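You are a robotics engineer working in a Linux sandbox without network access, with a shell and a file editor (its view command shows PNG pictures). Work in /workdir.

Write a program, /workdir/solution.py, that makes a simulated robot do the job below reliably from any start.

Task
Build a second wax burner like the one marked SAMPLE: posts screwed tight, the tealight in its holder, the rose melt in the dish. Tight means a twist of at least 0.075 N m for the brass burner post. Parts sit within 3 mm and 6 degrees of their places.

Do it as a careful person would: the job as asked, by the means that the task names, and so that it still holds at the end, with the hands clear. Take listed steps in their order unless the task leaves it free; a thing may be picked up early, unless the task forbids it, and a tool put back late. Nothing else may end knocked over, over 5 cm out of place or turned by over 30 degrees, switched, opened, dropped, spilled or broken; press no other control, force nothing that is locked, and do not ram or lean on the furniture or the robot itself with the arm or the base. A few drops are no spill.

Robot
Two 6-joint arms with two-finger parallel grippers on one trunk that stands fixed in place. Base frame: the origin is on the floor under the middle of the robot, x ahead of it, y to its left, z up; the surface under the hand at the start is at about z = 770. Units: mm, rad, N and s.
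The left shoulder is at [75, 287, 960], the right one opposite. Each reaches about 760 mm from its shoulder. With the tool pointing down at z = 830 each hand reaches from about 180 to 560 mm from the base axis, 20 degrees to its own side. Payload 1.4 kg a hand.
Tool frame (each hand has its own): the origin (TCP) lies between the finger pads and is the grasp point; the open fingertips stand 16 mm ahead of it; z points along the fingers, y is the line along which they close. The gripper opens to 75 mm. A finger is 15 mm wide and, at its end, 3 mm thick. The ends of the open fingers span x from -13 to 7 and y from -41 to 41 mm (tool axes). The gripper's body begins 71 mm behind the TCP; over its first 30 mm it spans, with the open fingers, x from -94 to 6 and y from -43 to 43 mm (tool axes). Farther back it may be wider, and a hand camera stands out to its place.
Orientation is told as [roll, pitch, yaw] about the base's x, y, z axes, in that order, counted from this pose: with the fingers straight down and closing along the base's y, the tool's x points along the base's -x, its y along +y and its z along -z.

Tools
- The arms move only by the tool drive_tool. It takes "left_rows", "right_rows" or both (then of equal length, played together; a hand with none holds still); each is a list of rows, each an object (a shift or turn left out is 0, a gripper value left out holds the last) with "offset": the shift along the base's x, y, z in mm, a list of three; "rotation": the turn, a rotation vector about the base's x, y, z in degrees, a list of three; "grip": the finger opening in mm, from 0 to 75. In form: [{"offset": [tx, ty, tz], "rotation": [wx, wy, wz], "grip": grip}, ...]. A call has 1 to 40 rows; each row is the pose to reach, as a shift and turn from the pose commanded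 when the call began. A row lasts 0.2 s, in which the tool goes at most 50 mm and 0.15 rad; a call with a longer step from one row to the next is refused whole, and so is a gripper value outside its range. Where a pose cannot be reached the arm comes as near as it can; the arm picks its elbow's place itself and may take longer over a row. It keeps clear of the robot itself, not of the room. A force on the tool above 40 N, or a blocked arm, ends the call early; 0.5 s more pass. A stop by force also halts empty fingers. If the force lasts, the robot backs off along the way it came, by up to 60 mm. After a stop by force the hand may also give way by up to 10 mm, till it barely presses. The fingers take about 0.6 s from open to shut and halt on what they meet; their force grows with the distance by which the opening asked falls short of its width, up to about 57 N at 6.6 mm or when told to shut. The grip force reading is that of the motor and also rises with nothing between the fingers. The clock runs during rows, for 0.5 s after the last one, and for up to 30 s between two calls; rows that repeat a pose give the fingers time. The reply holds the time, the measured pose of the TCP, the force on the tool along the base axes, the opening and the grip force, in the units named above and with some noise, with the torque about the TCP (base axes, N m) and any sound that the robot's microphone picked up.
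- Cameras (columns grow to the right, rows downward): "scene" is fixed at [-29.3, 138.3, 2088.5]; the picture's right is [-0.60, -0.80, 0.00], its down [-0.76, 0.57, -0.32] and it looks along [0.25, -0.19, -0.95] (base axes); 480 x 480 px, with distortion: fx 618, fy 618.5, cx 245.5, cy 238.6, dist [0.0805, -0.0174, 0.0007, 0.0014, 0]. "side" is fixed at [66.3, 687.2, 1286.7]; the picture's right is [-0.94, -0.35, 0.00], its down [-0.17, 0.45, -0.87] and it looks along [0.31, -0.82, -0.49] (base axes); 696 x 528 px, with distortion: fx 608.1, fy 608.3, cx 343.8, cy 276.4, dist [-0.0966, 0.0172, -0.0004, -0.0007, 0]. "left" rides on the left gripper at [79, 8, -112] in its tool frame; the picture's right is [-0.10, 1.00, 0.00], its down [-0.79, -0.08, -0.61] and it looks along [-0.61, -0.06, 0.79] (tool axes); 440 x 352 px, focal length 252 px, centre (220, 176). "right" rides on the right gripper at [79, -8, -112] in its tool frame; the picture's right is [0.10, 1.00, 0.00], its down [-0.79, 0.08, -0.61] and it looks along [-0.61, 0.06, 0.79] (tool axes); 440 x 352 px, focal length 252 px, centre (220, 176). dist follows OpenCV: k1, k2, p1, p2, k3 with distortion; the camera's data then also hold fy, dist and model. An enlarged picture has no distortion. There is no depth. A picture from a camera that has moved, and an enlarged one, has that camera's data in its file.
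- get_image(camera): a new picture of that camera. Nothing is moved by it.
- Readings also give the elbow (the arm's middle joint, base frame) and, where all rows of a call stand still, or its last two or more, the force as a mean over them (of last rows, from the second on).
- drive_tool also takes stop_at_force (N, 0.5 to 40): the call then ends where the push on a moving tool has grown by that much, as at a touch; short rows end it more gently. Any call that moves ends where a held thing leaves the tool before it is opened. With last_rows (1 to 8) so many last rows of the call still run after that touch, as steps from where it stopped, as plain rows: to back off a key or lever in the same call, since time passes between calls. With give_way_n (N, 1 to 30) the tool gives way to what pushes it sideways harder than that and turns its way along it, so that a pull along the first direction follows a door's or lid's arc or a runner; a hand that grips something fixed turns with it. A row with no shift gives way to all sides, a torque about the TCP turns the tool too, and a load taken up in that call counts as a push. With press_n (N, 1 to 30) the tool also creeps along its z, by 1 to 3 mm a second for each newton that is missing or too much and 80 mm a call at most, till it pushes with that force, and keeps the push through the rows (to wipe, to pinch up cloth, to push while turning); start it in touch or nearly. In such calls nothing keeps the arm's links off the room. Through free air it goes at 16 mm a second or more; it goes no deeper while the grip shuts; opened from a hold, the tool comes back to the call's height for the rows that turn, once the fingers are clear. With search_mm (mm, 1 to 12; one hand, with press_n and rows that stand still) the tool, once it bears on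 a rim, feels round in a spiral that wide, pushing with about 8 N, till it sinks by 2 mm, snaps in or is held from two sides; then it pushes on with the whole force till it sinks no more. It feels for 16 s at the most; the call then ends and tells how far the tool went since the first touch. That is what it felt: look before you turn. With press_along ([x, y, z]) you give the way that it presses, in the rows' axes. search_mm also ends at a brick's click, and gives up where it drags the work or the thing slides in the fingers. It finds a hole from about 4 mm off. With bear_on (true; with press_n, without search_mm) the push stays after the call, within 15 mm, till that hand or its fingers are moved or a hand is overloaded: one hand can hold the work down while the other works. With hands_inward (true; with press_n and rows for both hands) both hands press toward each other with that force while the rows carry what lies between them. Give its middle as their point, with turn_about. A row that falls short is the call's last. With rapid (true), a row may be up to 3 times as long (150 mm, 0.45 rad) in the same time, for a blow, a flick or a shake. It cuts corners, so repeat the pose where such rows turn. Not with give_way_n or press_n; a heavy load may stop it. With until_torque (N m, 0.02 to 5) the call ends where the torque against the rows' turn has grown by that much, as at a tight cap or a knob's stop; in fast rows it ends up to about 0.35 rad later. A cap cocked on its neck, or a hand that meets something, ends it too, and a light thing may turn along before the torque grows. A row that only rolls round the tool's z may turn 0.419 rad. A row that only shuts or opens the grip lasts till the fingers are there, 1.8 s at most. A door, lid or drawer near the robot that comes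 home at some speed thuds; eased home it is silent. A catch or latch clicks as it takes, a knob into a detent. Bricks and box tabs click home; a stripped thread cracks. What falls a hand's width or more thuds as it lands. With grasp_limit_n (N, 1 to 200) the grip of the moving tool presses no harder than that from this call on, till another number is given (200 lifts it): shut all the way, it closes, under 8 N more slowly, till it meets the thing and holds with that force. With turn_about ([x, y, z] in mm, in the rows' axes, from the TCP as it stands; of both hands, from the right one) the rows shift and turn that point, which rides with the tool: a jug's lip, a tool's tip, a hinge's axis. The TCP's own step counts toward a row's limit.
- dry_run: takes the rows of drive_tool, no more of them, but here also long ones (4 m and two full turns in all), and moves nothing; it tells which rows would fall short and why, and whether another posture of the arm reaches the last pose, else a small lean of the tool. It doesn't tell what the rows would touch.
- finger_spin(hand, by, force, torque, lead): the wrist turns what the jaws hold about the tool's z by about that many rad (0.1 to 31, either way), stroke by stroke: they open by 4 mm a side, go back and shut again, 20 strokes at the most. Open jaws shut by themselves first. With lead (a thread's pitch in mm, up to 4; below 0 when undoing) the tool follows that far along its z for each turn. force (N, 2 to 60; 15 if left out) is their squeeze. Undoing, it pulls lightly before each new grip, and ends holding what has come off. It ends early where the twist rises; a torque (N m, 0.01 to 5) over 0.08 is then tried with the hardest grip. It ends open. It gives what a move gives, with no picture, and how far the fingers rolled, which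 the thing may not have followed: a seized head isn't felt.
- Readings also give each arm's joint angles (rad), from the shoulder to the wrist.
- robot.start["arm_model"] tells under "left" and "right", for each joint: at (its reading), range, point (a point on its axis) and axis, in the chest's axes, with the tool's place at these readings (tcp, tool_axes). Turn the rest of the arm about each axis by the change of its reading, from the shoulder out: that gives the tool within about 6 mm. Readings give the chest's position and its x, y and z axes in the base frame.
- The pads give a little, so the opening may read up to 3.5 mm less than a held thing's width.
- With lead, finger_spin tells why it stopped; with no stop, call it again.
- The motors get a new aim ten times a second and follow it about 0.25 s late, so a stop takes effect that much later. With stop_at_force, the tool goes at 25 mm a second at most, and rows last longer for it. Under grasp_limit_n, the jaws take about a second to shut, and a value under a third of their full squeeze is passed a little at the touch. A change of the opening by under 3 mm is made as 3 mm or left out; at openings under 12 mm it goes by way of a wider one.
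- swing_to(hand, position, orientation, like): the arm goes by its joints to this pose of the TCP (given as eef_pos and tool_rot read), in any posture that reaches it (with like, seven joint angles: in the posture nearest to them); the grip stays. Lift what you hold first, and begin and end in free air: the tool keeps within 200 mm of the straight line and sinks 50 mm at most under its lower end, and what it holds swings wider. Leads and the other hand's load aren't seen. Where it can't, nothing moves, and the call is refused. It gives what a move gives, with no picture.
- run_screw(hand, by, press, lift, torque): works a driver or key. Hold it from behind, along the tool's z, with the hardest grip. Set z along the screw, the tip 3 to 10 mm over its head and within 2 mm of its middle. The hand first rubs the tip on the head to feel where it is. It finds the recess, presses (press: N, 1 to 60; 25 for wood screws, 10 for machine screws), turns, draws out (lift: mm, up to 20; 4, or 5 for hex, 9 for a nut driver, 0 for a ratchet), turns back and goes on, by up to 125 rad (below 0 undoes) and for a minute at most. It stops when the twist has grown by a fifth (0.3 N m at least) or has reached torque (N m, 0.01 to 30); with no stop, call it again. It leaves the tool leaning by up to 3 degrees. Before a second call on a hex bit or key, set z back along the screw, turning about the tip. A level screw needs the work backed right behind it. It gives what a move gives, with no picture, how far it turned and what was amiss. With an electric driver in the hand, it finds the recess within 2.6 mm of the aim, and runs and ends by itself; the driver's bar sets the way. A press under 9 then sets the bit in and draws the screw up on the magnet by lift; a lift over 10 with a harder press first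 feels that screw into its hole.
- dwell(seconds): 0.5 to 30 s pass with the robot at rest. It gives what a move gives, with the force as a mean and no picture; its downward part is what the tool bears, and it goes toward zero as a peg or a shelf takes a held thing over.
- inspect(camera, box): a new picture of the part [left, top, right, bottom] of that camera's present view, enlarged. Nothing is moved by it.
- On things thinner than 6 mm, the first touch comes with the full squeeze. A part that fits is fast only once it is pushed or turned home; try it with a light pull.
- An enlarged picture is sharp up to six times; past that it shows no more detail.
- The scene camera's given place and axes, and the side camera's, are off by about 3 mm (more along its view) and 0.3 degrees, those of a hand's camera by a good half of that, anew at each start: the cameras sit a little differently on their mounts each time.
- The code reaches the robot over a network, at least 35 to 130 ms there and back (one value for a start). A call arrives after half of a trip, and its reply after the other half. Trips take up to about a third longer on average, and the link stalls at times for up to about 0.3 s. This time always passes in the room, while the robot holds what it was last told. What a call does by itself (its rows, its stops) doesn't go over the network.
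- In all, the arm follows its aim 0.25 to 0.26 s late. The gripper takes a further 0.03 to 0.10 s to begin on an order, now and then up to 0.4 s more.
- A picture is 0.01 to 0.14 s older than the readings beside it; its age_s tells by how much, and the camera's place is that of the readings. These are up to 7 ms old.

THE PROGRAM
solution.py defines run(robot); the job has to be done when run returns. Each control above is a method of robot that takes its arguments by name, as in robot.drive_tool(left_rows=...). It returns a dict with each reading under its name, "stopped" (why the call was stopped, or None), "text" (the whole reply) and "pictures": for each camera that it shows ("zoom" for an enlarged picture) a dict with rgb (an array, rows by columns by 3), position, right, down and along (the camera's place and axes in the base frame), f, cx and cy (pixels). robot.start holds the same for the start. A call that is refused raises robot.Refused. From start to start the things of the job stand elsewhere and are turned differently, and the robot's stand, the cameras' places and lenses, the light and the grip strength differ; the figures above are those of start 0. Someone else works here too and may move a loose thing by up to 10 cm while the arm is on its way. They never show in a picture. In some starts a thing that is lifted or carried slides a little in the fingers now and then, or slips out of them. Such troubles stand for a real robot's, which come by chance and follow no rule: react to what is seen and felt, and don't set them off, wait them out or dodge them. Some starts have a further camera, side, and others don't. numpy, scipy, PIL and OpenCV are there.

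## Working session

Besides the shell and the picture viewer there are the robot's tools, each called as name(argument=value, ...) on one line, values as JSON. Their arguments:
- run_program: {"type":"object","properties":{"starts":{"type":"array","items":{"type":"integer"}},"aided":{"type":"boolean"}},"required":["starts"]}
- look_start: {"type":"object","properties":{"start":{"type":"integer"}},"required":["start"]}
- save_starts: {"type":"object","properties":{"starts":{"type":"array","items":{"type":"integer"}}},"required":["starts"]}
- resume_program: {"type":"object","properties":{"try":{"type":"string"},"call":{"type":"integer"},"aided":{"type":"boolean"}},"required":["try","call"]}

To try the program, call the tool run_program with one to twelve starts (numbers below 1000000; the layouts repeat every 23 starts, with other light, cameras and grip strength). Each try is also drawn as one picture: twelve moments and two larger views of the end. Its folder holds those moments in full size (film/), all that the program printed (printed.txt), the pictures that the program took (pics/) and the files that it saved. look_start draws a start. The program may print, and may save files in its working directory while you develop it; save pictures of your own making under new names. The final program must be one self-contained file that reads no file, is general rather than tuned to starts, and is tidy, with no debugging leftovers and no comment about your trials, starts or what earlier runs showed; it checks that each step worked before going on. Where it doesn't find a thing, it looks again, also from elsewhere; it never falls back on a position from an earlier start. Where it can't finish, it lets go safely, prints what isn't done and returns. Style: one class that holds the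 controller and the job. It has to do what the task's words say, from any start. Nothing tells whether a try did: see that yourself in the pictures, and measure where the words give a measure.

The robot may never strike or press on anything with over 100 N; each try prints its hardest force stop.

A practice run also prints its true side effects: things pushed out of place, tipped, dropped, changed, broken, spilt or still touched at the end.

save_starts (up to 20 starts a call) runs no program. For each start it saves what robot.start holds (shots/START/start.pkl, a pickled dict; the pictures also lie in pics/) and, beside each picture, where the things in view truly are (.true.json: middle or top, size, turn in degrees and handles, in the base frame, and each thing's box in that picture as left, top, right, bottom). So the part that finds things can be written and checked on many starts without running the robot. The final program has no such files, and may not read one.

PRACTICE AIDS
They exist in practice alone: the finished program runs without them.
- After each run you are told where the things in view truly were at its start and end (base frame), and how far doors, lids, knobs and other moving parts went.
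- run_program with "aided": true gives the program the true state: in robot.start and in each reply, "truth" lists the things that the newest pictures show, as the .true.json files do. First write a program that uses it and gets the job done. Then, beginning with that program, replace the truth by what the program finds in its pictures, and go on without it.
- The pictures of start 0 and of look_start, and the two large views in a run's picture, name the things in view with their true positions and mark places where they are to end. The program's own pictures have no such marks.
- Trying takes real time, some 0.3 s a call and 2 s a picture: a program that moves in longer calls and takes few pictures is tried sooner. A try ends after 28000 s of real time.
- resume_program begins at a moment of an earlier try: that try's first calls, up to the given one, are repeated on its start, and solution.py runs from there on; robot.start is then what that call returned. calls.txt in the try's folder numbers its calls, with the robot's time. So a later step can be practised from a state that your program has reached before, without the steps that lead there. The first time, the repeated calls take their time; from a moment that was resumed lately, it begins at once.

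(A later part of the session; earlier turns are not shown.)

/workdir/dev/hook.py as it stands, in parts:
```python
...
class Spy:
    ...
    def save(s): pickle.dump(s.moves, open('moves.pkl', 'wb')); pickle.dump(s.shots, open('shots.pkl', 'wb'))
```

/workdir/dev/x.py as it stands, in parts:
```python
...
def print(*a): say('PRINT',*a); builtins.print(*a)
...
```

View /workdir/runs/058_start2017/film.png

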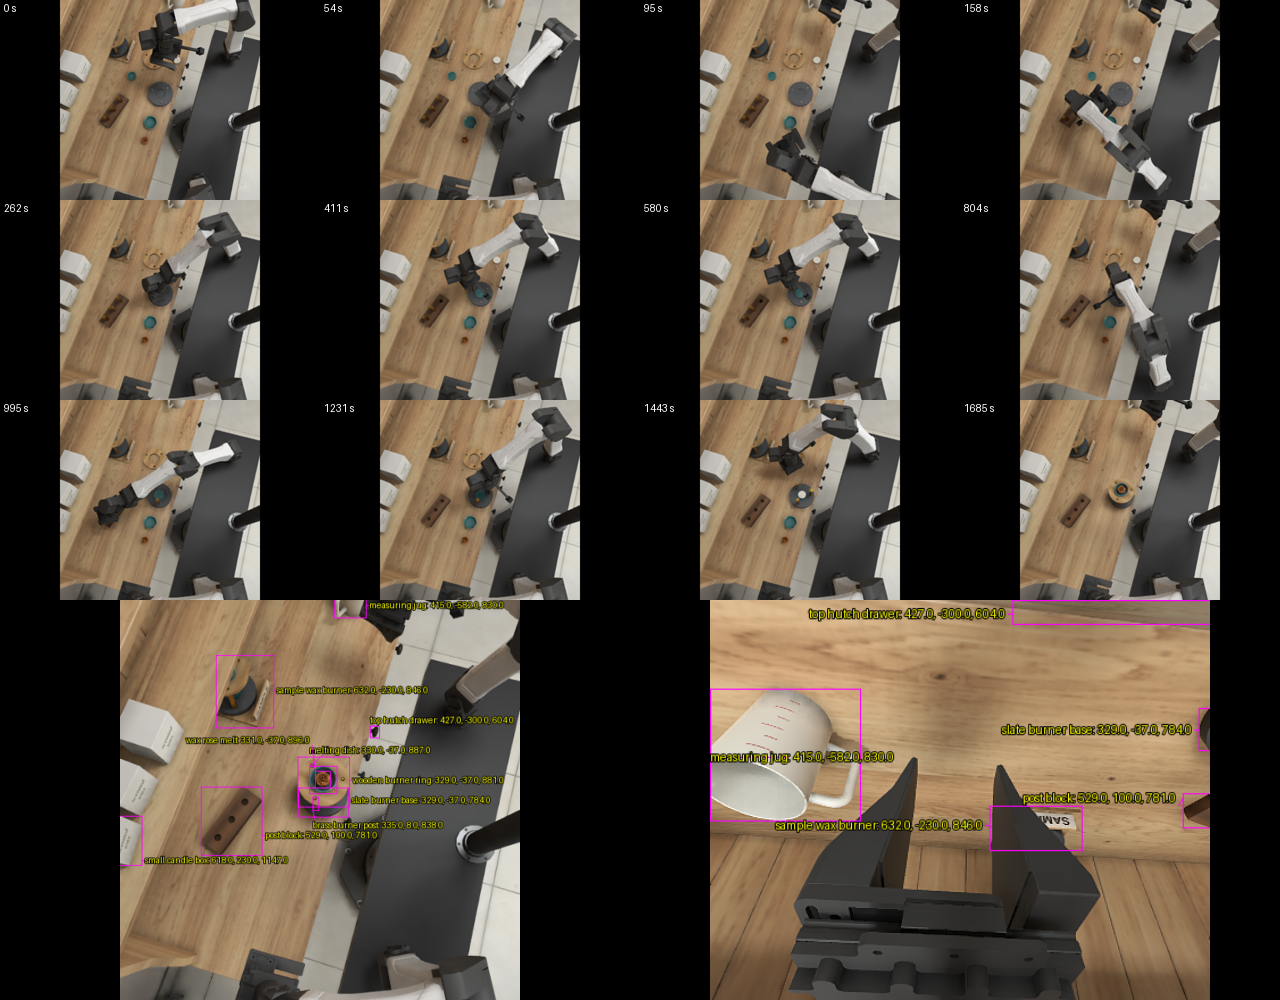

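```bash
cd /workdir; grep -n "get_image" solution.py; grep -n "    def " solution.py | sed -n 1,200p
```

```text
969:            picture = self.robot.get_image(camera=arm.name)['pictures'][arm.name]
288:        def moved(x, y):
506:    def share(tone, points, covers):
581:    def placed(points, step):
672:    def refined(frame):
677:    def score(frame):
699:    def __init__(self, robot):
724:    def camera_of(picture):
728:    def read_pose(self, arm):
733:    def read_angles(arm, read):
739:    def true_pose(self, arm, read):
743:    def pose_to_send(self, arm, true):
747:    def tool(self, arm):
750:    def stance(self, arm):
753:    def drive(self, arm, rows, **options):
759:    def move(self, arm, stances, step=30.0, turn=6.5, in_touch=False, **options):
782:    def go(self, arm, stances, **options):
787:    def settle(self, arm, goal, within=0.5, tries=12, step=8.0):
801:    def set_grip(self, arm, opening, force=200):
807:    def obstacles(self, skip=()):
815:    def bulk(part):
829:    def clearance(self, arm, stances, opening, skip=(), load=None):
855:    def route(self, arm, start, goal, opening, load=None):
857:        def room(stances):
860:        def length(one, other):
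864:        def stations(end):
873:        def roomy(stances, margin):
878:        def is_free(one, other):
900:    def low_way(self, start, goal, load, roomy):
917:    def way_out(self, arm, stance, load):
929:    def travel(self, arm, goal, opening=None):
940:    def follow(self, arm, goal):
951:    def withdraw(self, arm):
959:    def park(self, arm):
966:    def snap(self, arm, point=None, radius=0.0):
988:    def aimed(arm, point, distance, heading, tilt, bank=0.0):
994:    def screened(self, arm, stances, part):
1001:    def viewpoint(self, part, arm=None, tilt=20, unlike=None):
1020:    def varied_views(self, arm, point, count):
1038:    def riders(self, part):
1041:    def family(self, part):
1044:    def note(self, part, frame):
1050:    def looks_of(self, part):
1053:    def things_besides(self, part):
1058:    def covers(self, view, part):
1064:    def marks_of(self, part):
1073:    def symmetry(self, part):
1080:    def turns_of(self, part):
1086:    def resting(part):
1097:    def is_askew(part):
1101:    def spread_of(self, part):
1106:    def recognise(self, view, part, guesses, reach, spread=None):
1112:    def close_up(self, arm, part, frame, margin):
1116:    def locate(self, arm, part, guesses=None, spread=None):
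1137:    def keep_sight(self, arm, part, *hints):
1145:    def visit(self, part, *wishes):
1153:    def lookouts(self, cells):
1166:    def search(self, parts, around=(450, 0), spread=None, fallen=False):
1197:    def look_alikes(self, part):
1202:    def counter_shifts(self, view, step):
1207:    def spot(self, view, part, spread, least):
1220:    def spot_fallen(self, view, part):
1238:    def look_across(self, view, part, guesses):
1259:    def find_camera_mount(self, arm):
1272:    def calibrate(self, count, spread):
1304:    def adjust(self, sightings):
1318:        def unpack(values):
1321:        def misfit(values):
1336:    def learn_arms(self):
1344:    def find_things(self):
1350:    def lay_out(self):
1365:    def hold_of(kind, tilt, height, side=0, toppled=False):
1375:    def holds(self, kind, far=False, toppled=False):
1384:    def stances_at(frame, turns, holds):
1389:    def least_room(self, arm, stances, shifts, opening, skip, slack=0):
1399:    def merit(self, arm, stances, room):
1407:    def outlook(self, arm, stances, point):
1419:    def names_under(self, thing):
1422:    def approaches(self, arm, stances, opening, part):
1438:    def descents(self, arm, part, seat, turns, holds, slack=0):
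1448:    def turn_to_put(self, arm, seat):
1458:    def drop_height(kind, hold, seat):
1464:    def stages(kind, seat):
1468:    def place_of(seat):
1473:    def best_grasp(arm, holds, merits, ways, **details):
1479:    def best_plan(plans):
1482:    def plan_transfer(self, part, seat, start=None):
1503:    def plan_nudge(self, part, along, opening):
1514:    def free_seats(self, part, near, toppled=False):
1535:    def plan_stop(self, part, near, onward, least):
1540:        def merit(*transfer):
1554:    def blockers(self, spot):
1561:    def is_hemmed_in(self, part):
1572:    def choose_work_spot(self):
1578:        def room(arm, tilt, rises):
1593:    def plan_drag(self, shift):
1608:    def plan_strokes(self, post):
1624:    def stance_on(self, frame, turn, hold):
1627:    def sight(self, arm, part):
1638:    def reach(self, part, planner, opening, shares=(0.4, 0)):
1643:        def grasp():
1664:    def clasp(self, arm, kind):
1671:    def pick(self, part, seat):
1683:    def lift(self, arm):
1695:    def measure_hold(self, arm, fresh=False):
1703:        def judged(guess, bonus):
1707:        def slid(swing):
1721:    def put(self, arm, seat):
1727:        def above(height):
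1746:    def descend(self, arm, seat, above):
1764:    def let_go(self, arm):
1775:    def is_gripping(self, arm):
1778:    def lower(self, arm, seat, above):
1785:    def press_in(self, arm, seat, above):
1808:    def find_stud(self, arm, seat, reach):
1822:    def thread_on(self, arm, seat, above):
1845:    def guide_of(seat):
1849:    def bring(self, part, seat):
1873:    def set_aside(self, part, near, onward=None, least=-np.inf):
1880:    def make_room(self, part):
1888:    def set_down(self, arm):
1898:    def nudge(self, part, seat):
1908:    def attach(self, part, seat):
1912:    def is_near(self, part, seat):
1919:    def measure_seat(self, arm, part):
1933:    def sits(self, part, seat, arm=None):
1949:    def draw_base_forward(self):
1964:    def drag(self):
1981:    def install(self, part):
1997:    def mount_post(self, stud):
2012:    def measure_thread(self, arm, post, stud):
2023:    def screw(self, post, stud):
2033:        def arc(start, end):
2037:        def stroke(watched):
2069:    def retire(self, arm):
2075:    def persist(self, step, *arguments):
2088:    def take_stock(self):
2103:    def build(self):
```

```bash
cd /workdir; sed -n 960,987p solution.py; sed -n 1160,1196p solution.py; sed -n 1620,1720p solution.py; sed -n 2069,2126p solution.py; for s in 057_start2001 058_start2012 058_start2014 058_start2017 058_start2021; do echo == $s; ls runs/$s/pics | grep -v json | grep -v zoom | tr '\n' ' '; echo; ls runs/$s/pics | grep -c png; done; ls runs/058_start2017/pics | tail -n 20
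```

```text
        rest = np.array([270, 400 * arm.side, 980, 0, 15, 0.0])
        if np.linalg.norm(self.stance(arm) - rest) > 50:
            self.follow(arm, rest)

    # ------------------------------------------------------------ looking

    def snap(self, arm, point=None, radius=0.0):
        """A view from a hand's camera: the whole picture, or one enlarged round a point."""
        if point is None:
            picture = self.robot.get_image(camera=arm.name)['pictures'][arm.name]
        else:
            whole = self.robot.start['pictures'][arm.name]
            size = np.array(whole['rgb'].shape[1::-1])
            local = carry(inverse(self.tool(arm) @ arm.eye), point)
            depth = max(local[2], 30)
            half = size * np.clip(radius * whole['f'] / depth * np.linalg.norm(local) / depth / size[1], 1 / 10, 1 / 2)
            middle = np.clip([whole['cx'], whole['cy']] + whole['f'] * local[:2] / depth, half, size - half)
            box = np.r_[middle - half, middle + half].round().astype(int).tolist()
            picture = self.robot.inspect(camera=arm.name, box=box)['pictures']['zoom']
        read = self.camera_of(picture) @ inverse(arm.mount)
        tool = self.true_pose(arm, read)
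        view = make_view(picture, tool @ arm.eye, tool, arm.opening)
        if len(arm.woods) < 15:
            arm.woods.append(wood_tone(view, arm.woods))
        view.arm, view.read, view.tool, view.wood = arm, read, tool, np.median(arm.woods, 0)
        return view

    @staticmethod
            for stance in stances[self.clearance(arm, stances, 75) > 25]:
                local = carry(inverse(frames(stance)), cells[:, None] + circle(50, 0, 5))
                shown = (sample(view.free, project(view, local)) > 0.5).all(1)
                result.append((arm, stance, shown * np.clip(2.5 - np.linalg.norm(local[:, 0], axis=1) / 220, 0, 1)))
        return result

    def search(self, parts, around=(450, 0), spread=None, fallen=False):
        """Looks over the counter from ever new places until these parts are found; fallen ones may lie anyhow."""
        for arm in self.arms:
            self.withdraw(arm)
        for part in parts:
            self.note(part, None)
        middle, half = self.counter.mean(0), np.ptp(self.counter, axis=0) / 2
        cells = grid(*half - 25, 30) + [*middle, TABLE + 15]
        worth = 0.15 + np.exp(-np.sum((cells[:, :2] - around) ** 2, 1) / 200 ** 2)
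        lookouts = self.lookouts(cells)
        last = self.arms[0]
        for _ in range(18):
            missing = [part for part in parts if part.pose is None]
            if not missing or not lookouts:
                break
            last, stance, shown = lookouts.pop(np.argmax([worth @ shown * (1 if arm is last else 0.75) for arm, _, shown in lookouts]))
            self.travel(last, stance, 75)
            worth *= 1 - 0.9 * shown
            view = self.snap(last)
            for part in missing:
                if part.kind != 'post':
                    self.spot(view, part, spread, 0.62 if fallen else 0)
                if fallen and part.pose is None:
                    self.spot_fallen(view, part)
            for part in missing:
                if part.pose is not None and not spread and not self.is_askew(part) and not self.locate(self.visit(part, last), part):
                    self.note(part, None)
        missing = [part.name for part in parts if part.pose is None]
        if missing:
            raise Trouble('not found: ' + ', '.join(missing))

        return self.best_plan(plans)

    # ------------------------------------------------------------ handling

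    def stance_on(self, frame, turn, hold):
        return self.stances_at(frame, [turn], hold[None])[0, 0]

    def sight(self, arm, part):
        """Measures a part that is about to be taken, after the thing that it stands in, unless it is hidden from here."""
        guide = part.carrier or part
        if self.screened(arm, self.stance(arm), part) > 0.55:
            return
        view = self.keep_sight(arm, guide)
        if guide.kind == 'block':
            seen = fit(view, SHAPES[part.kind], part.pose, (1.5, 1.5, 0.5, 0.5, 0.5, 0.01), self.covers(view, part), 3)
            if seen.match > 0.5:
                part.pose, part.local = seen.pose, inverse(guide.pose) @ seen.pose

    def reach(self, part, planner, opening, shares=(0.4, 0)):
        """Brings open fingers round a part by a plan, which is made anew if the part has been moved; gives the plan.

        The hand looks before each leg of the approach; shares: how much of the approach is left after each.
        """
        def grasp():
            return self.stance_on(self.resting(part), plan.turn, plan.hold)

        for _ in range(4):
            plan = planner()
            if plan is None:
                if self.is_askew(part):
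                    self.lost.append(part)
                raise Trouble(f'no hand can take hold of the {part.name} as needed')
            planned = grasp()
            self.travel(plan.arm, shifted(planned, plan.way), opening)
            for share in shares:
                self.sight(plan.arm, part)
                if np.linalg.norm(grasp() - planned) > 8:
                    self.go(plan.arm, [shifted(planned, plan.way)], step=12)
                    break
                self.settle(plan.arm, shifted(grasp(), share * plan.way), 0.8 + share)
            else:
                return plan
        raise Trouble(f'the {part.name} does not stay in its place')

    def clasp(self, arm, kind):
        handling = HANDLING[kind]
        self.set_grip(arm, 0, handling.force)
        if not -4.5 < arm.opening - handling.width < 3.5:
            self.set_grip(arm, handling.opening)
            raise Trouble(f'the fingers did not close on the {kind}')

    def pick(self, part, seat):
        plan = self.reach(part, lambda: self.plan_transfer(part, seat), HANDLING[part.kind].opening)
        arm = plan.arm
        self.clasp(arm, part.kind)
        arm.load, arm.hold = part, plan.hold @ upright(0, 0, 0, -plan.turn if part.kind == 'ring' else 0)
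        arm.hold[:3:2, 3] = carry(inverse(self.tool(arm)), self.resting(part)[:3, 3])[::2]
        arm.origin = [] if part.carrier or self.is_askew(part) else [Record(carrier=None, local=self.resting(part))]
        part.pose = part.carrier = None
        self.lift(arm)
        self.measure_hold(arm, fresh=True)
        return arm

    def lift(self, arm):
        """Takes a part straight up; a post goes on as far as there is room, to be out of its hole even if it slides."""
        start, kind = self.stance(arm), arm.load.kind
        rises = np.linspace(0, LIFT.get(kind, 16) + 2, 4)[1:]
        for rise in rises:
            self.go(arm, [shifted(start, (0, 0, rise))], step=4)
        if kind == 'post':
            higher = [shifted(start, (0, 0, rises[-1] + more)) for more in range(5, 21, 5)]
            higher = list(takewhile(lambda stance: self.clearance(arm, [stance], arm.opening, {'block'})[0] > 8, higher))
            if higher:
                self.go(arm, higher[-1:], step=4)

    def measure_hold(self, arm, fresh=False):
        """Looks how a part lies in the fingers: freshly taken it may lie a little off, later it may have slid down or swung."""
        part, model = arm.load, SHAPES[arm.load.kind]
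        view = self.close_up(arm, part, self.tool(arm) @ arm.hold, 32 if part.kind == 'post' else 14)
        covers, doubt = self.covers(view, part), 1.3 if fresh else 0.3
        spread = {'ring': (2, 2, 2, 2, 2, 2), 'rose': (doubt, 0.7, 1.3, 0.3, 1, 0.01),
                  'post': (1, 0.7, 2, 0.5, 2, 0.01)}.get(part.kind, (doubt, 0.7, 1.3, 0.5, 2.5, 0.01))

        def judged(guess, bonus):
            seen = fit(view, model, guess, spread, covers, 2.5)
            return seen.match * (0.45 + 0.55 * painted(view, model, seen.pose, covers)) + bonus, seen.pose

        def slid(swing):
            guess = view.tool @ pose(turn=(0, np.radians(swing), 0)) @ arm.hold
            tip = SHAPES['post foot'] if part.kind == 'post' else model
            play = np.clip(model.height - carry(inverse(arm.hold), FINGERTIPS)[:, 2].min() - 1, 0, 28)
            return judged(slide(view, tip, guess, box([0], [0], np.arange(-play, 5, 0.5)), covers), -abs(swing) / 100)

        results = [judged(view.tool @ arm.hold, 0.05 if fresh or part.kind == 'rose' else -0.03), slid(0)]
        if max(score for score, _ in results) < 0.58:
            results += [slid(swing) for swing in (-5, 5, -10, 10, -16, 16)]
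        score, frame = max(results, key=lambda pair: pair[0])
        if score < 0.3:
            raise Trouble(f'the {part.name} does not show in the fingers')
        arm.hold = inverse(view.tool) @ frame

    def retire(self, arm):
        self.set_down(arm)
        self.park(arm)

    # ------------------------------------------------------------ the whole job

    def persist(self, step, *arguments):
        """Does a step; after trouble it takes stock and tries again in another way."""
        self.setbacks = []
        for remaining in range(5, -1, -1):
            try:
                self.take_stock()
                return step(*arguments)
            except (Trouble, self.robot.Refused):
                if not remaining:
                    raise
                if self.busy:
                    self.setbacks.append((self.busy, self.stance(self.busy)))

    def take_stock(self):
        """Notes what has left the fingers, and looks for all that is lost."""
        for arm in self.arms:
            arm.opening = self.readings[arm.name + '_opening']
            if arm.load and not self.is_gripping(arm):
                self.let_go(arm)
        while self.lost:
            part = self.lost[0]
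            last, part.carrier = part.pose, None
            try:
                self.search([part], last[:2, 3], fallen=part.kind in SEATS)
            finally:
                self.note(part, last if part.pose is None else part.pose)
            self.lost.pop(0)

    def build(self):
        steps = [('measuring the arms', self.learn_arms), ('finding the parts', self.find_things),
                 ('making room for the work', self.draw_base_forward),
                 ('measuring the arms at the work', self.calibrate, 8, (4, 4, 4, 1, 1, 2)),
                 ('the holder', self.install, self.parts['holder']),
                 *[(f'post {number}', self.mount_post, stud) for number, stud in enumerate(STUDS, 1)],
                 *[(f'the {name}', self.install, self.parts[name]) for name in ('tealight', 'ring', 'dish', 'rose')]]
        try:
            while steps:
                self.persist(*steps[0][1:])
                steps.pop(0)
            print('The wax burner is built.')
        except Exception as trouble:
            print(f'Stopped: {trouble}. Not done:', ', '.join(step[0] for step in steps))
        self.lost = []
        for arm in self.arms:
            try:
                self.persist(self.retire, arm)
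            except Exception as trouble:
                print(f'The {arm.name} hand is not clear: {trouble}.')


def run(robot):
    BurnerBuilder(robot).build()
== 057_start2001
000_left.png 000_right.png 000_scene.png 000_side.png 001_left.png 002_right.png 006_left.png 058_left.png 064_left.png 091_left.png 096_left.png 795_left.png 
234
== 058_start2012
000_left.png 000_right.png 000_scene.png 000_side.png 001_left.png 002_right.png 006_left.png 057_left.png 063_left.png 088_left.png 090_left.png 759_right.png 765_left.png 
232
== 058_start2014
000_left.png 000_right.png 000_scene.png 000_side.png 001_left.png 002_right.png 006_left.png 057_left.png 066_left.png 092_left.png 099_left.png 698_left.png 703_right.png 
276
== 058_start2017
000_left.png 000_right.png 000_scene.png 000_side.png 001_left.png 002_right.png 006_left.png 058_left.png 064_left.png 085_left.png 090_left.png 751_left.png 758_right.png 763_left.png 
229
== 058_start2021
000_left.png 000_right.png 000_scene.png 000_side.png 001_left.png 002_right.png 006_left.png 058_left.png 064_left.png 089_left.png 091_left.png 157_right.png 727_right.png 
231
842_zoom.json
842_zoom.png
845_zoom.json
845_zoom.png
848_zoom.json
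848_zoom.png
856_zoom.json
856_zoom.png
859_zoom.json
859_zoom.png
860_zoom.json
860_zoom.png
872_zoom.json
872_zoom.png
873_zoom.json
873_zoom.png
885_zoom.json
885_zoom.png
886_zoom.json
886_zoom.png
```

```bash
cd /workdir; cat > /tmp/sheet.py <<'E'
import os,sys,glob
from PIL import Image, ImageDraw
ev=[('057_start2001',0),('057_start2005',0),('057_start2011',0),('058_start2012',0),('058_start2014',0),('058_start2015',0),('058_start2017',0),('058_start2021',0),('058_start2021',1)]
rows=[]
for s,k in ev:
    fs=sorted(glob.glob(f'runs/{s}/pics/*.png'),key=lambda f:int(os.path.basename(f).split('_')[0]))
    idx=[i for i,f in enumerate(fs) if 'zoom' not in f and int(os.path.basename(f).split('_')[0])>135]
    i=idx[k]
    rows.append((s,fs[i-4:i+2]))
W,H=260,208
for name,part in (('a',rows[:5]),('b',rows[5:])):
    im=Image.new('RGB',(W*6,H*len(part)))
    d=ImageDraw.Draw(im)
    for r,(s,fs) in enumerate(part):
        for c,f in enumerate(fs):
            im.paste(Image.open(f).convert('RGB').resize((W,H)),(c*W,r*H))
            d.text((c*W+3,r*H+3),s[-4:]+' '+os.path.basename(f),fill=(255,255,0))
    im.save(f'/tmp/research_{name}.png')
E
python3 /tmp/sheet.py
```

```text
(no output)
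```

View /tmp/research_a.png

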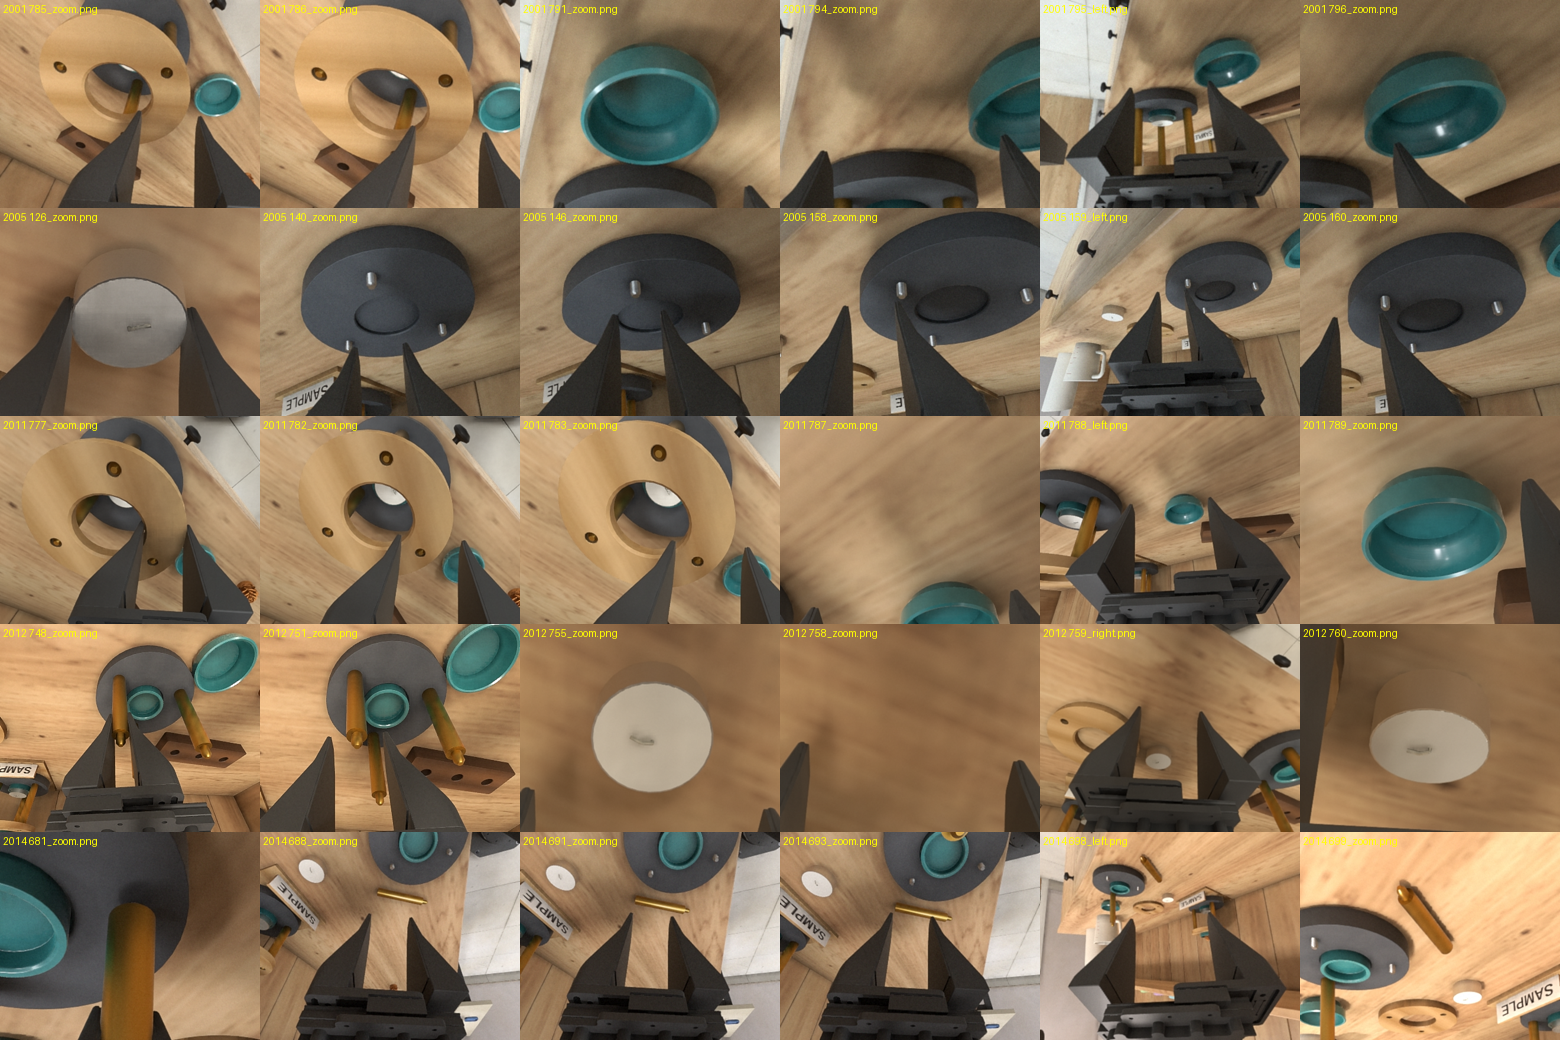

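View /tmp/research_b.png

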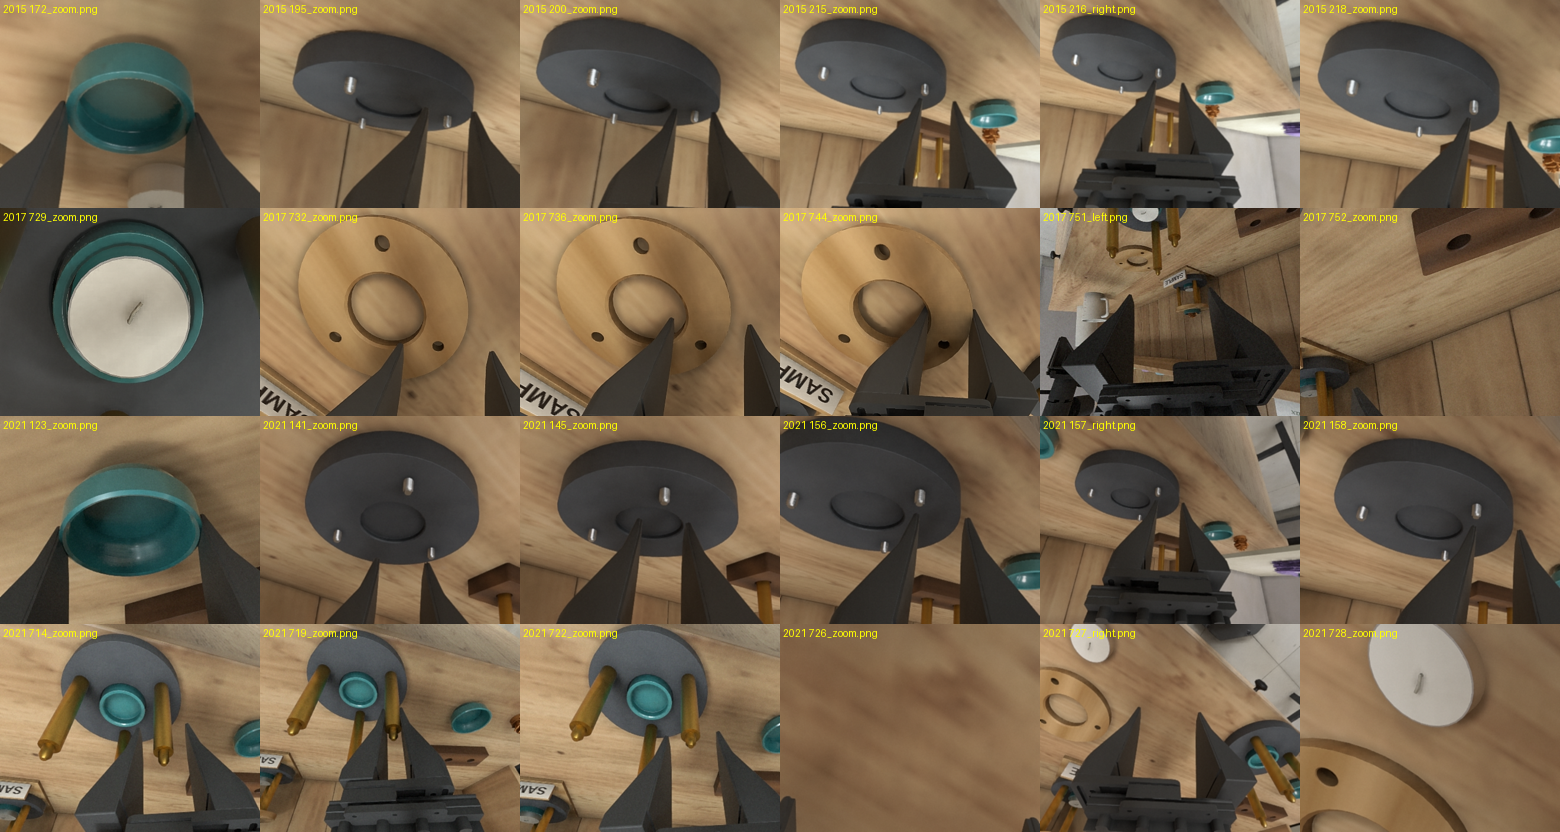

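```bash
cd /workdir; cat > /tmp/sheet2.py <<'E'
import os,sys,glob
from PIL import Image, ImageDraw
s,lo,hi,out=sys.argv[1],int(sys.argv[2]),int(sys.argv[3]),sys.argv[4]
num=lambda f:int(os.path.basename(f).split('_')[0])
fs=[f for f in sorted(glob.glob(f'runs/{s}/pics/*.png'),key=num) if lo<=num(f)<=hi]
W,H=260,208
im=Image.new('RGB',(W*6,H*((len(fs)+5)//6)))
d=ImageDraw.Draw(im)
for i,f in enumerate(fs):
    x,y=i%6*W,i//6*H
    im.paste(Image.open(f).convert('RGB').resize((W,H)),(x,y)); d.text((x+3,y+3),os.path.basename(f),fill=(255,255,0))
im.save(out); print(len(fs))
E
python3 /tmp/sheet2.py 058_start2014 600 745 /tmp/p2014.png; python3 /tmp/sheet2.py 058_start2017 730 790 /tmp/p2017.png; sed -n 1,3p runs/058_start2014/calls.txt; awk '$1>=560 && $1<=645' runs/058_start2014/calls.txt | awk '{printf "%s:%s:%s ",$1,$2,$4}'
```

```text
26
18
1 0.1 s get_image
2 0.3 s get_image
3 2.4 s drive_tool
560:1061.8:drive_tool 561:1063.2:drive_tool 562:1064.6:drive_tool 563:1064.8:inspect 564:1066.3:drive_tool 565:1067.7:drive_tool 566:1069.1:drive_tool 567:1069.2:inspect 568:1070.8:drive_tool 569:1072.2:drive_tool 570:1073.6:drive_tool 571:1075.0:drive_tool 572:1076.4:drive_tool 573:1077.8:drive_tool 574:1079.3:drive_tool 575:1080.5:drive_tool 576:1081.7:drive_tool 577:1083.1:drive_tool 578:1084.5:drive_tool 579:1086.0:drive_tool 580:1091.8:drive_tool 581:1096.2:drive_tool 582:1096.4:inspect 583:1099.2:drive_tool 584:1100.6:drive_tool 585:1102.0:drive_tool 586:1103.5:drive_tool 587:1104.9:drive_tool 588:1105.0:inspect 589:1107.0:drive_tool 590:1108.4:drive_tool 591:1109.8:drive_tool 592:1111.2:drive_tool 593:1112.6:drive_tool 594:1113.7:drive_tool 595:1114.9:drive_tool 596:1116.5:drive_tool 597:1117.7:drive_tool 598:1119.5:drive_tool 599:1119.6:inspect 600:1124.5:drive_tool 601:1126.0:drive_tool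 602:1127.4:drive_tool 603:1129.0:drive_tool 604:1129.2:inspect 605:1131.0:inspect 606:1132.6:drive_tool 607:1134.0:drive_tool 608:1135.4:drive_tool 609:1135.5:inspect 610:1137.5:inspect 611:1139.0:drive_tool 612:1140.5:drive_tool 613:1141.9:drive_tool 614:1143.3:drive_tool 615:1144.8:drive_tool 616:1144.9:inspect 617:1146.6:drive_tool 618:1148.0:drive_tool 619:1155.0:drive_tool 620:1155.2:inspect 621:1162.3:drive_tool 622:1162.5:inspect 623:1163.6:drive_tool 624:1165.0:drive_tool 625:1166.4:drive_tool 626:1167.8:drive_tool 627:1175.1:drive_tool 628:1176.1:drive_tool 629:1176.2:inspect 630:1180.0:drive_tool 631:1181.5:drive_tool 632:1181.6:inspect 633:1185.1:drive_tool 634:1185.2:inspect 635:1190.1:drive_tool 636:1193.8:drive_tool 637:1197.7:drive_tool 638:1198.9:drive_tool 639:1199.0:get_image 640:1199.7:inspect 641:1203.7:drive_tool 642:1207.6:drive_tool 643:1208.6:drive_tool 644:1208.7:get_image 645:1208.9:inspect 
```

View /tmp/p2014.png

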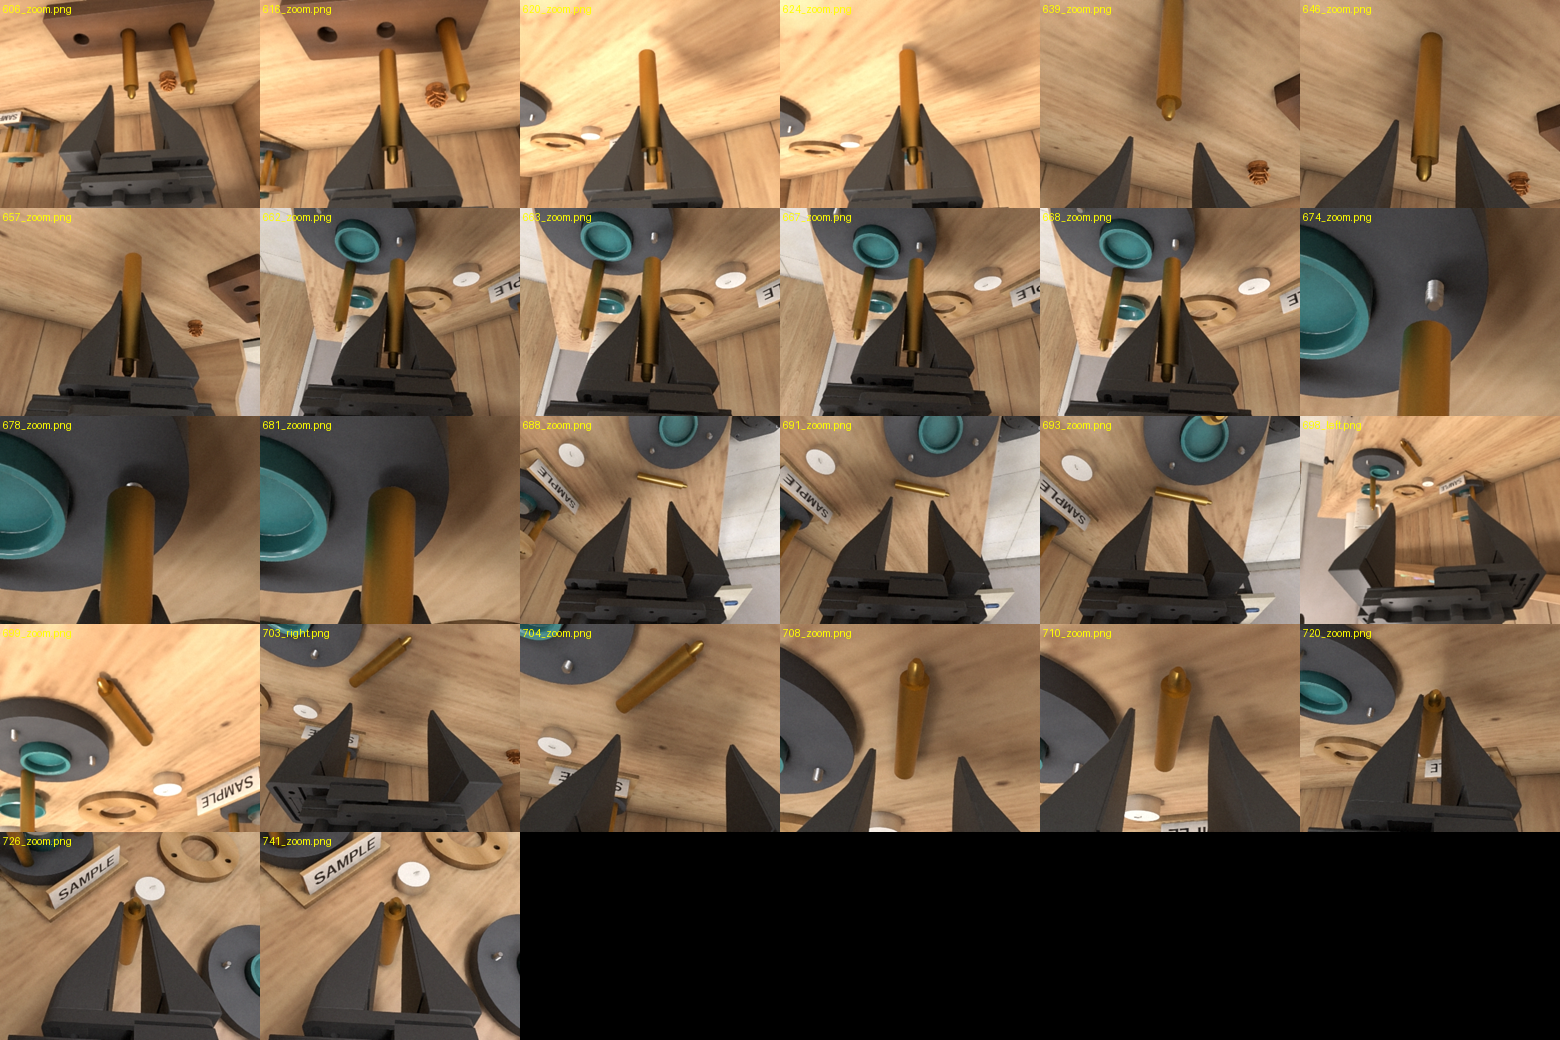

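View /tmp/p2017.png

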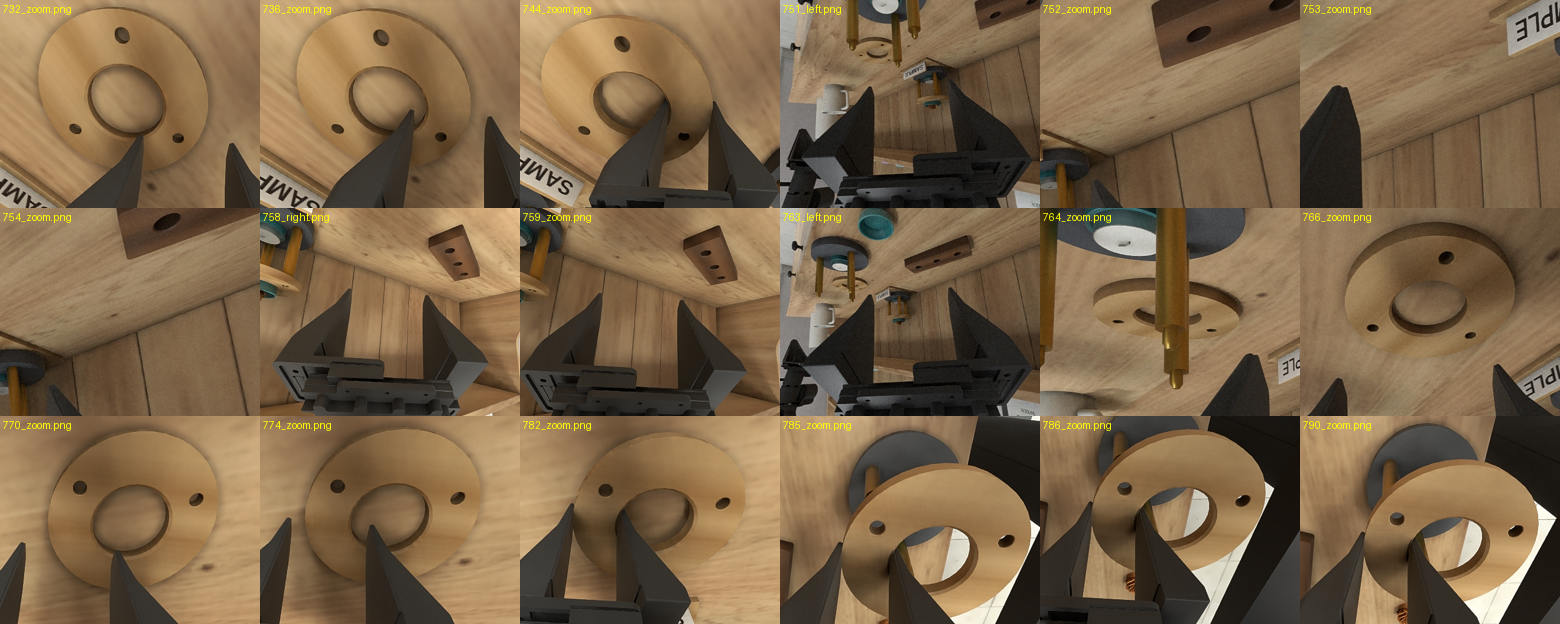

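View /workdir/runs/058_start2014/film.png

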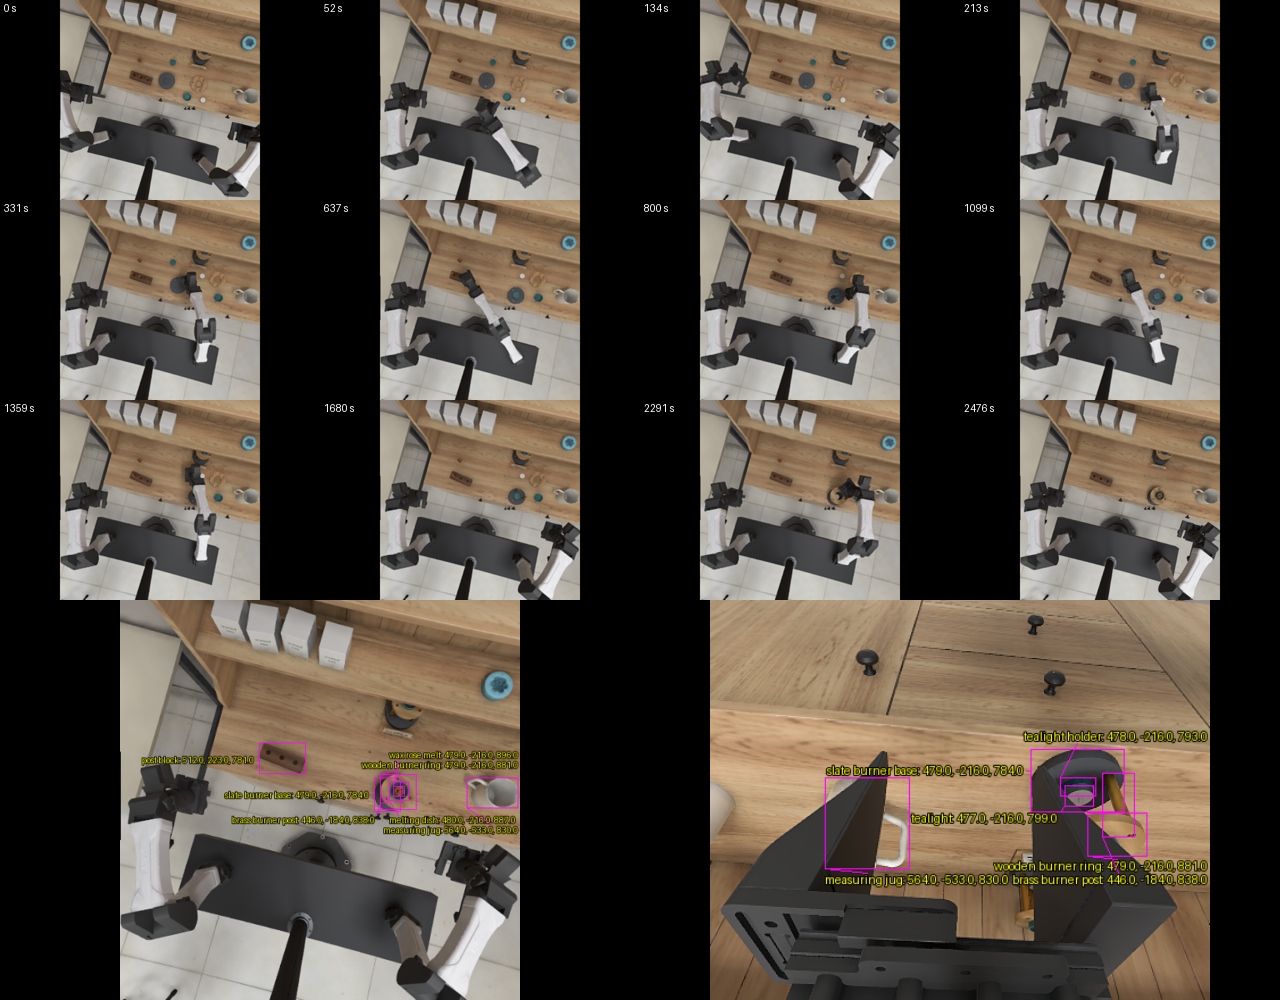

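```bash
cd /workdir; ls runs/058_start2014/pics/*.png | sort -t/ -k4 -n | tail -n 2; python3 /tmp/sheet2.py 058_start2014 1170 1400 /tmp/e2014.png
```

```text
runs/058_start2014/pics/1347_zoom.png
runs/058_start2014/pics/1348_zoom.png
37
```

View /tmp/e2014.png

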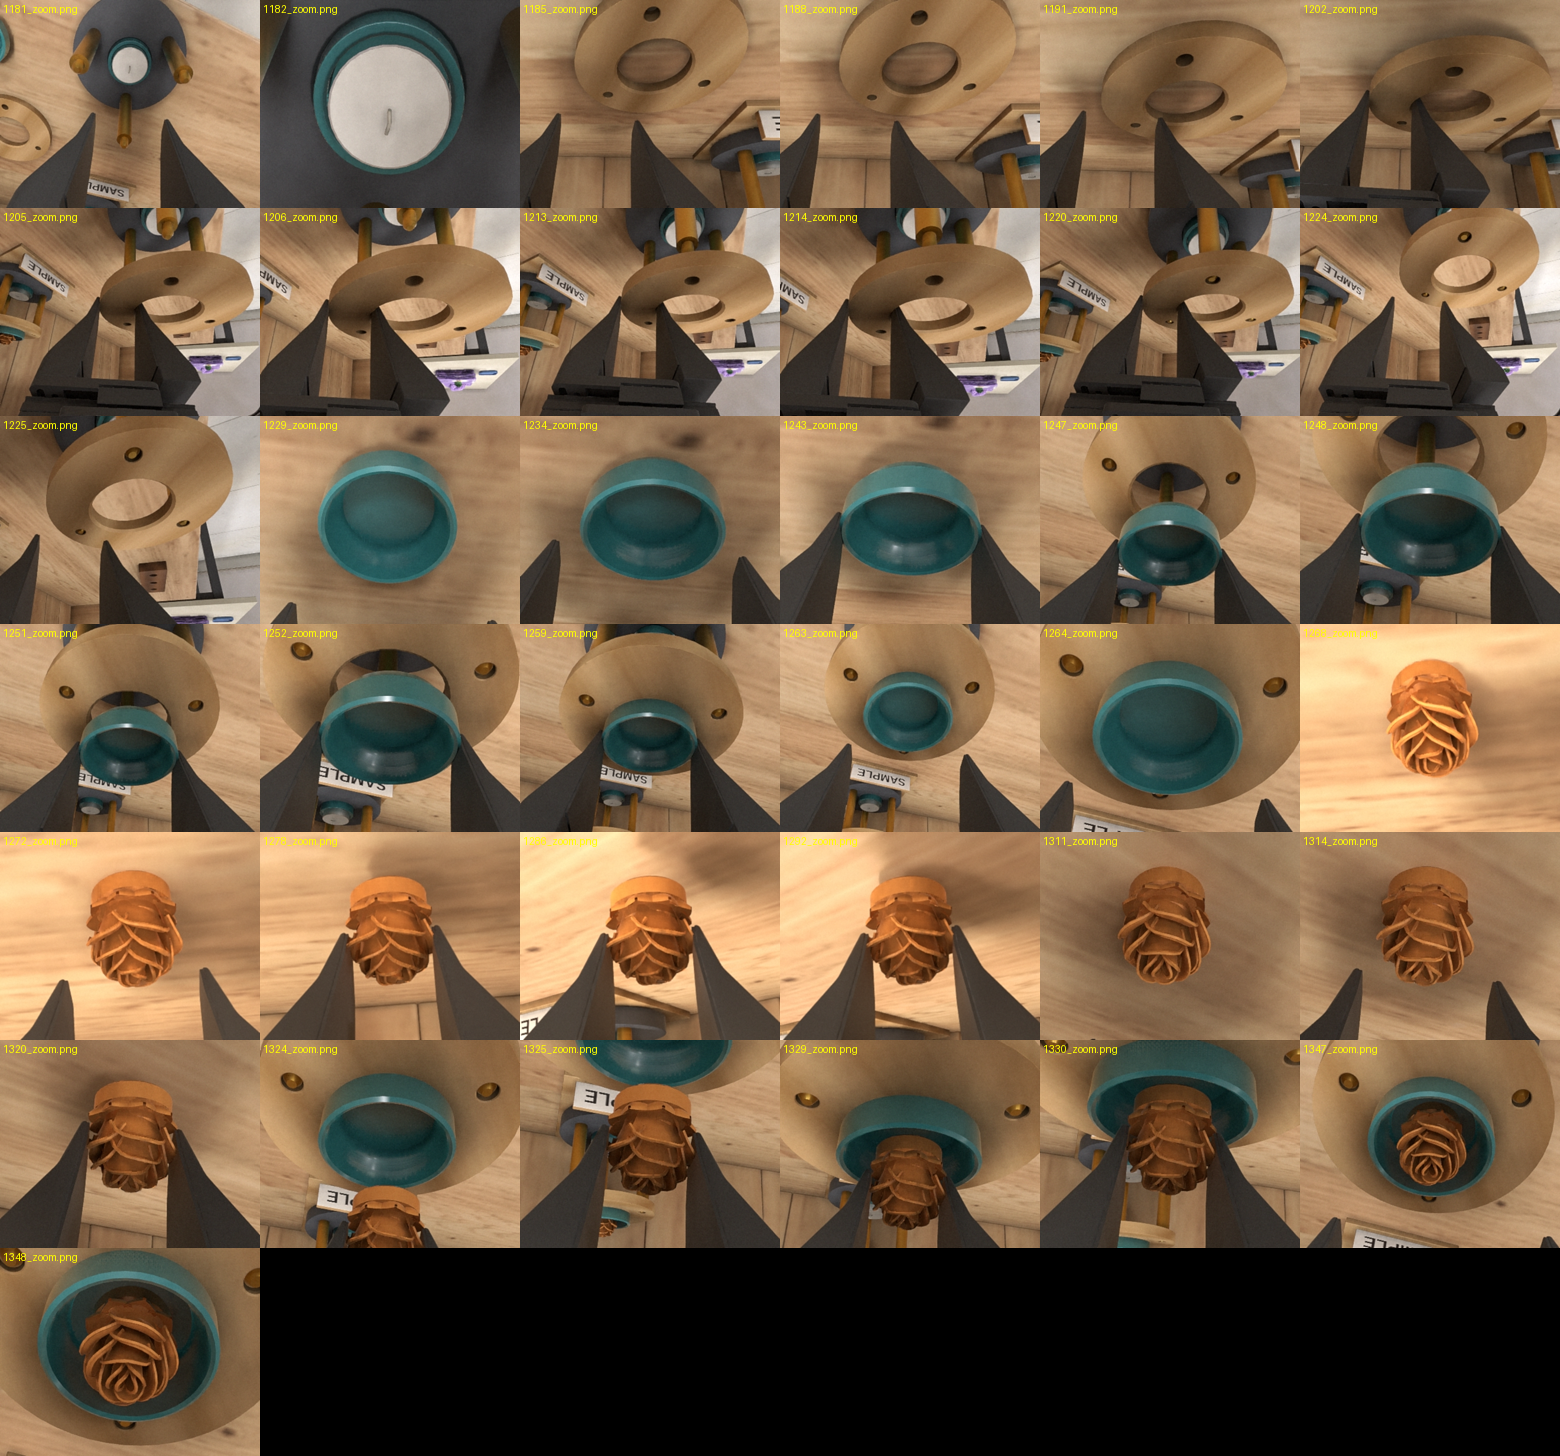

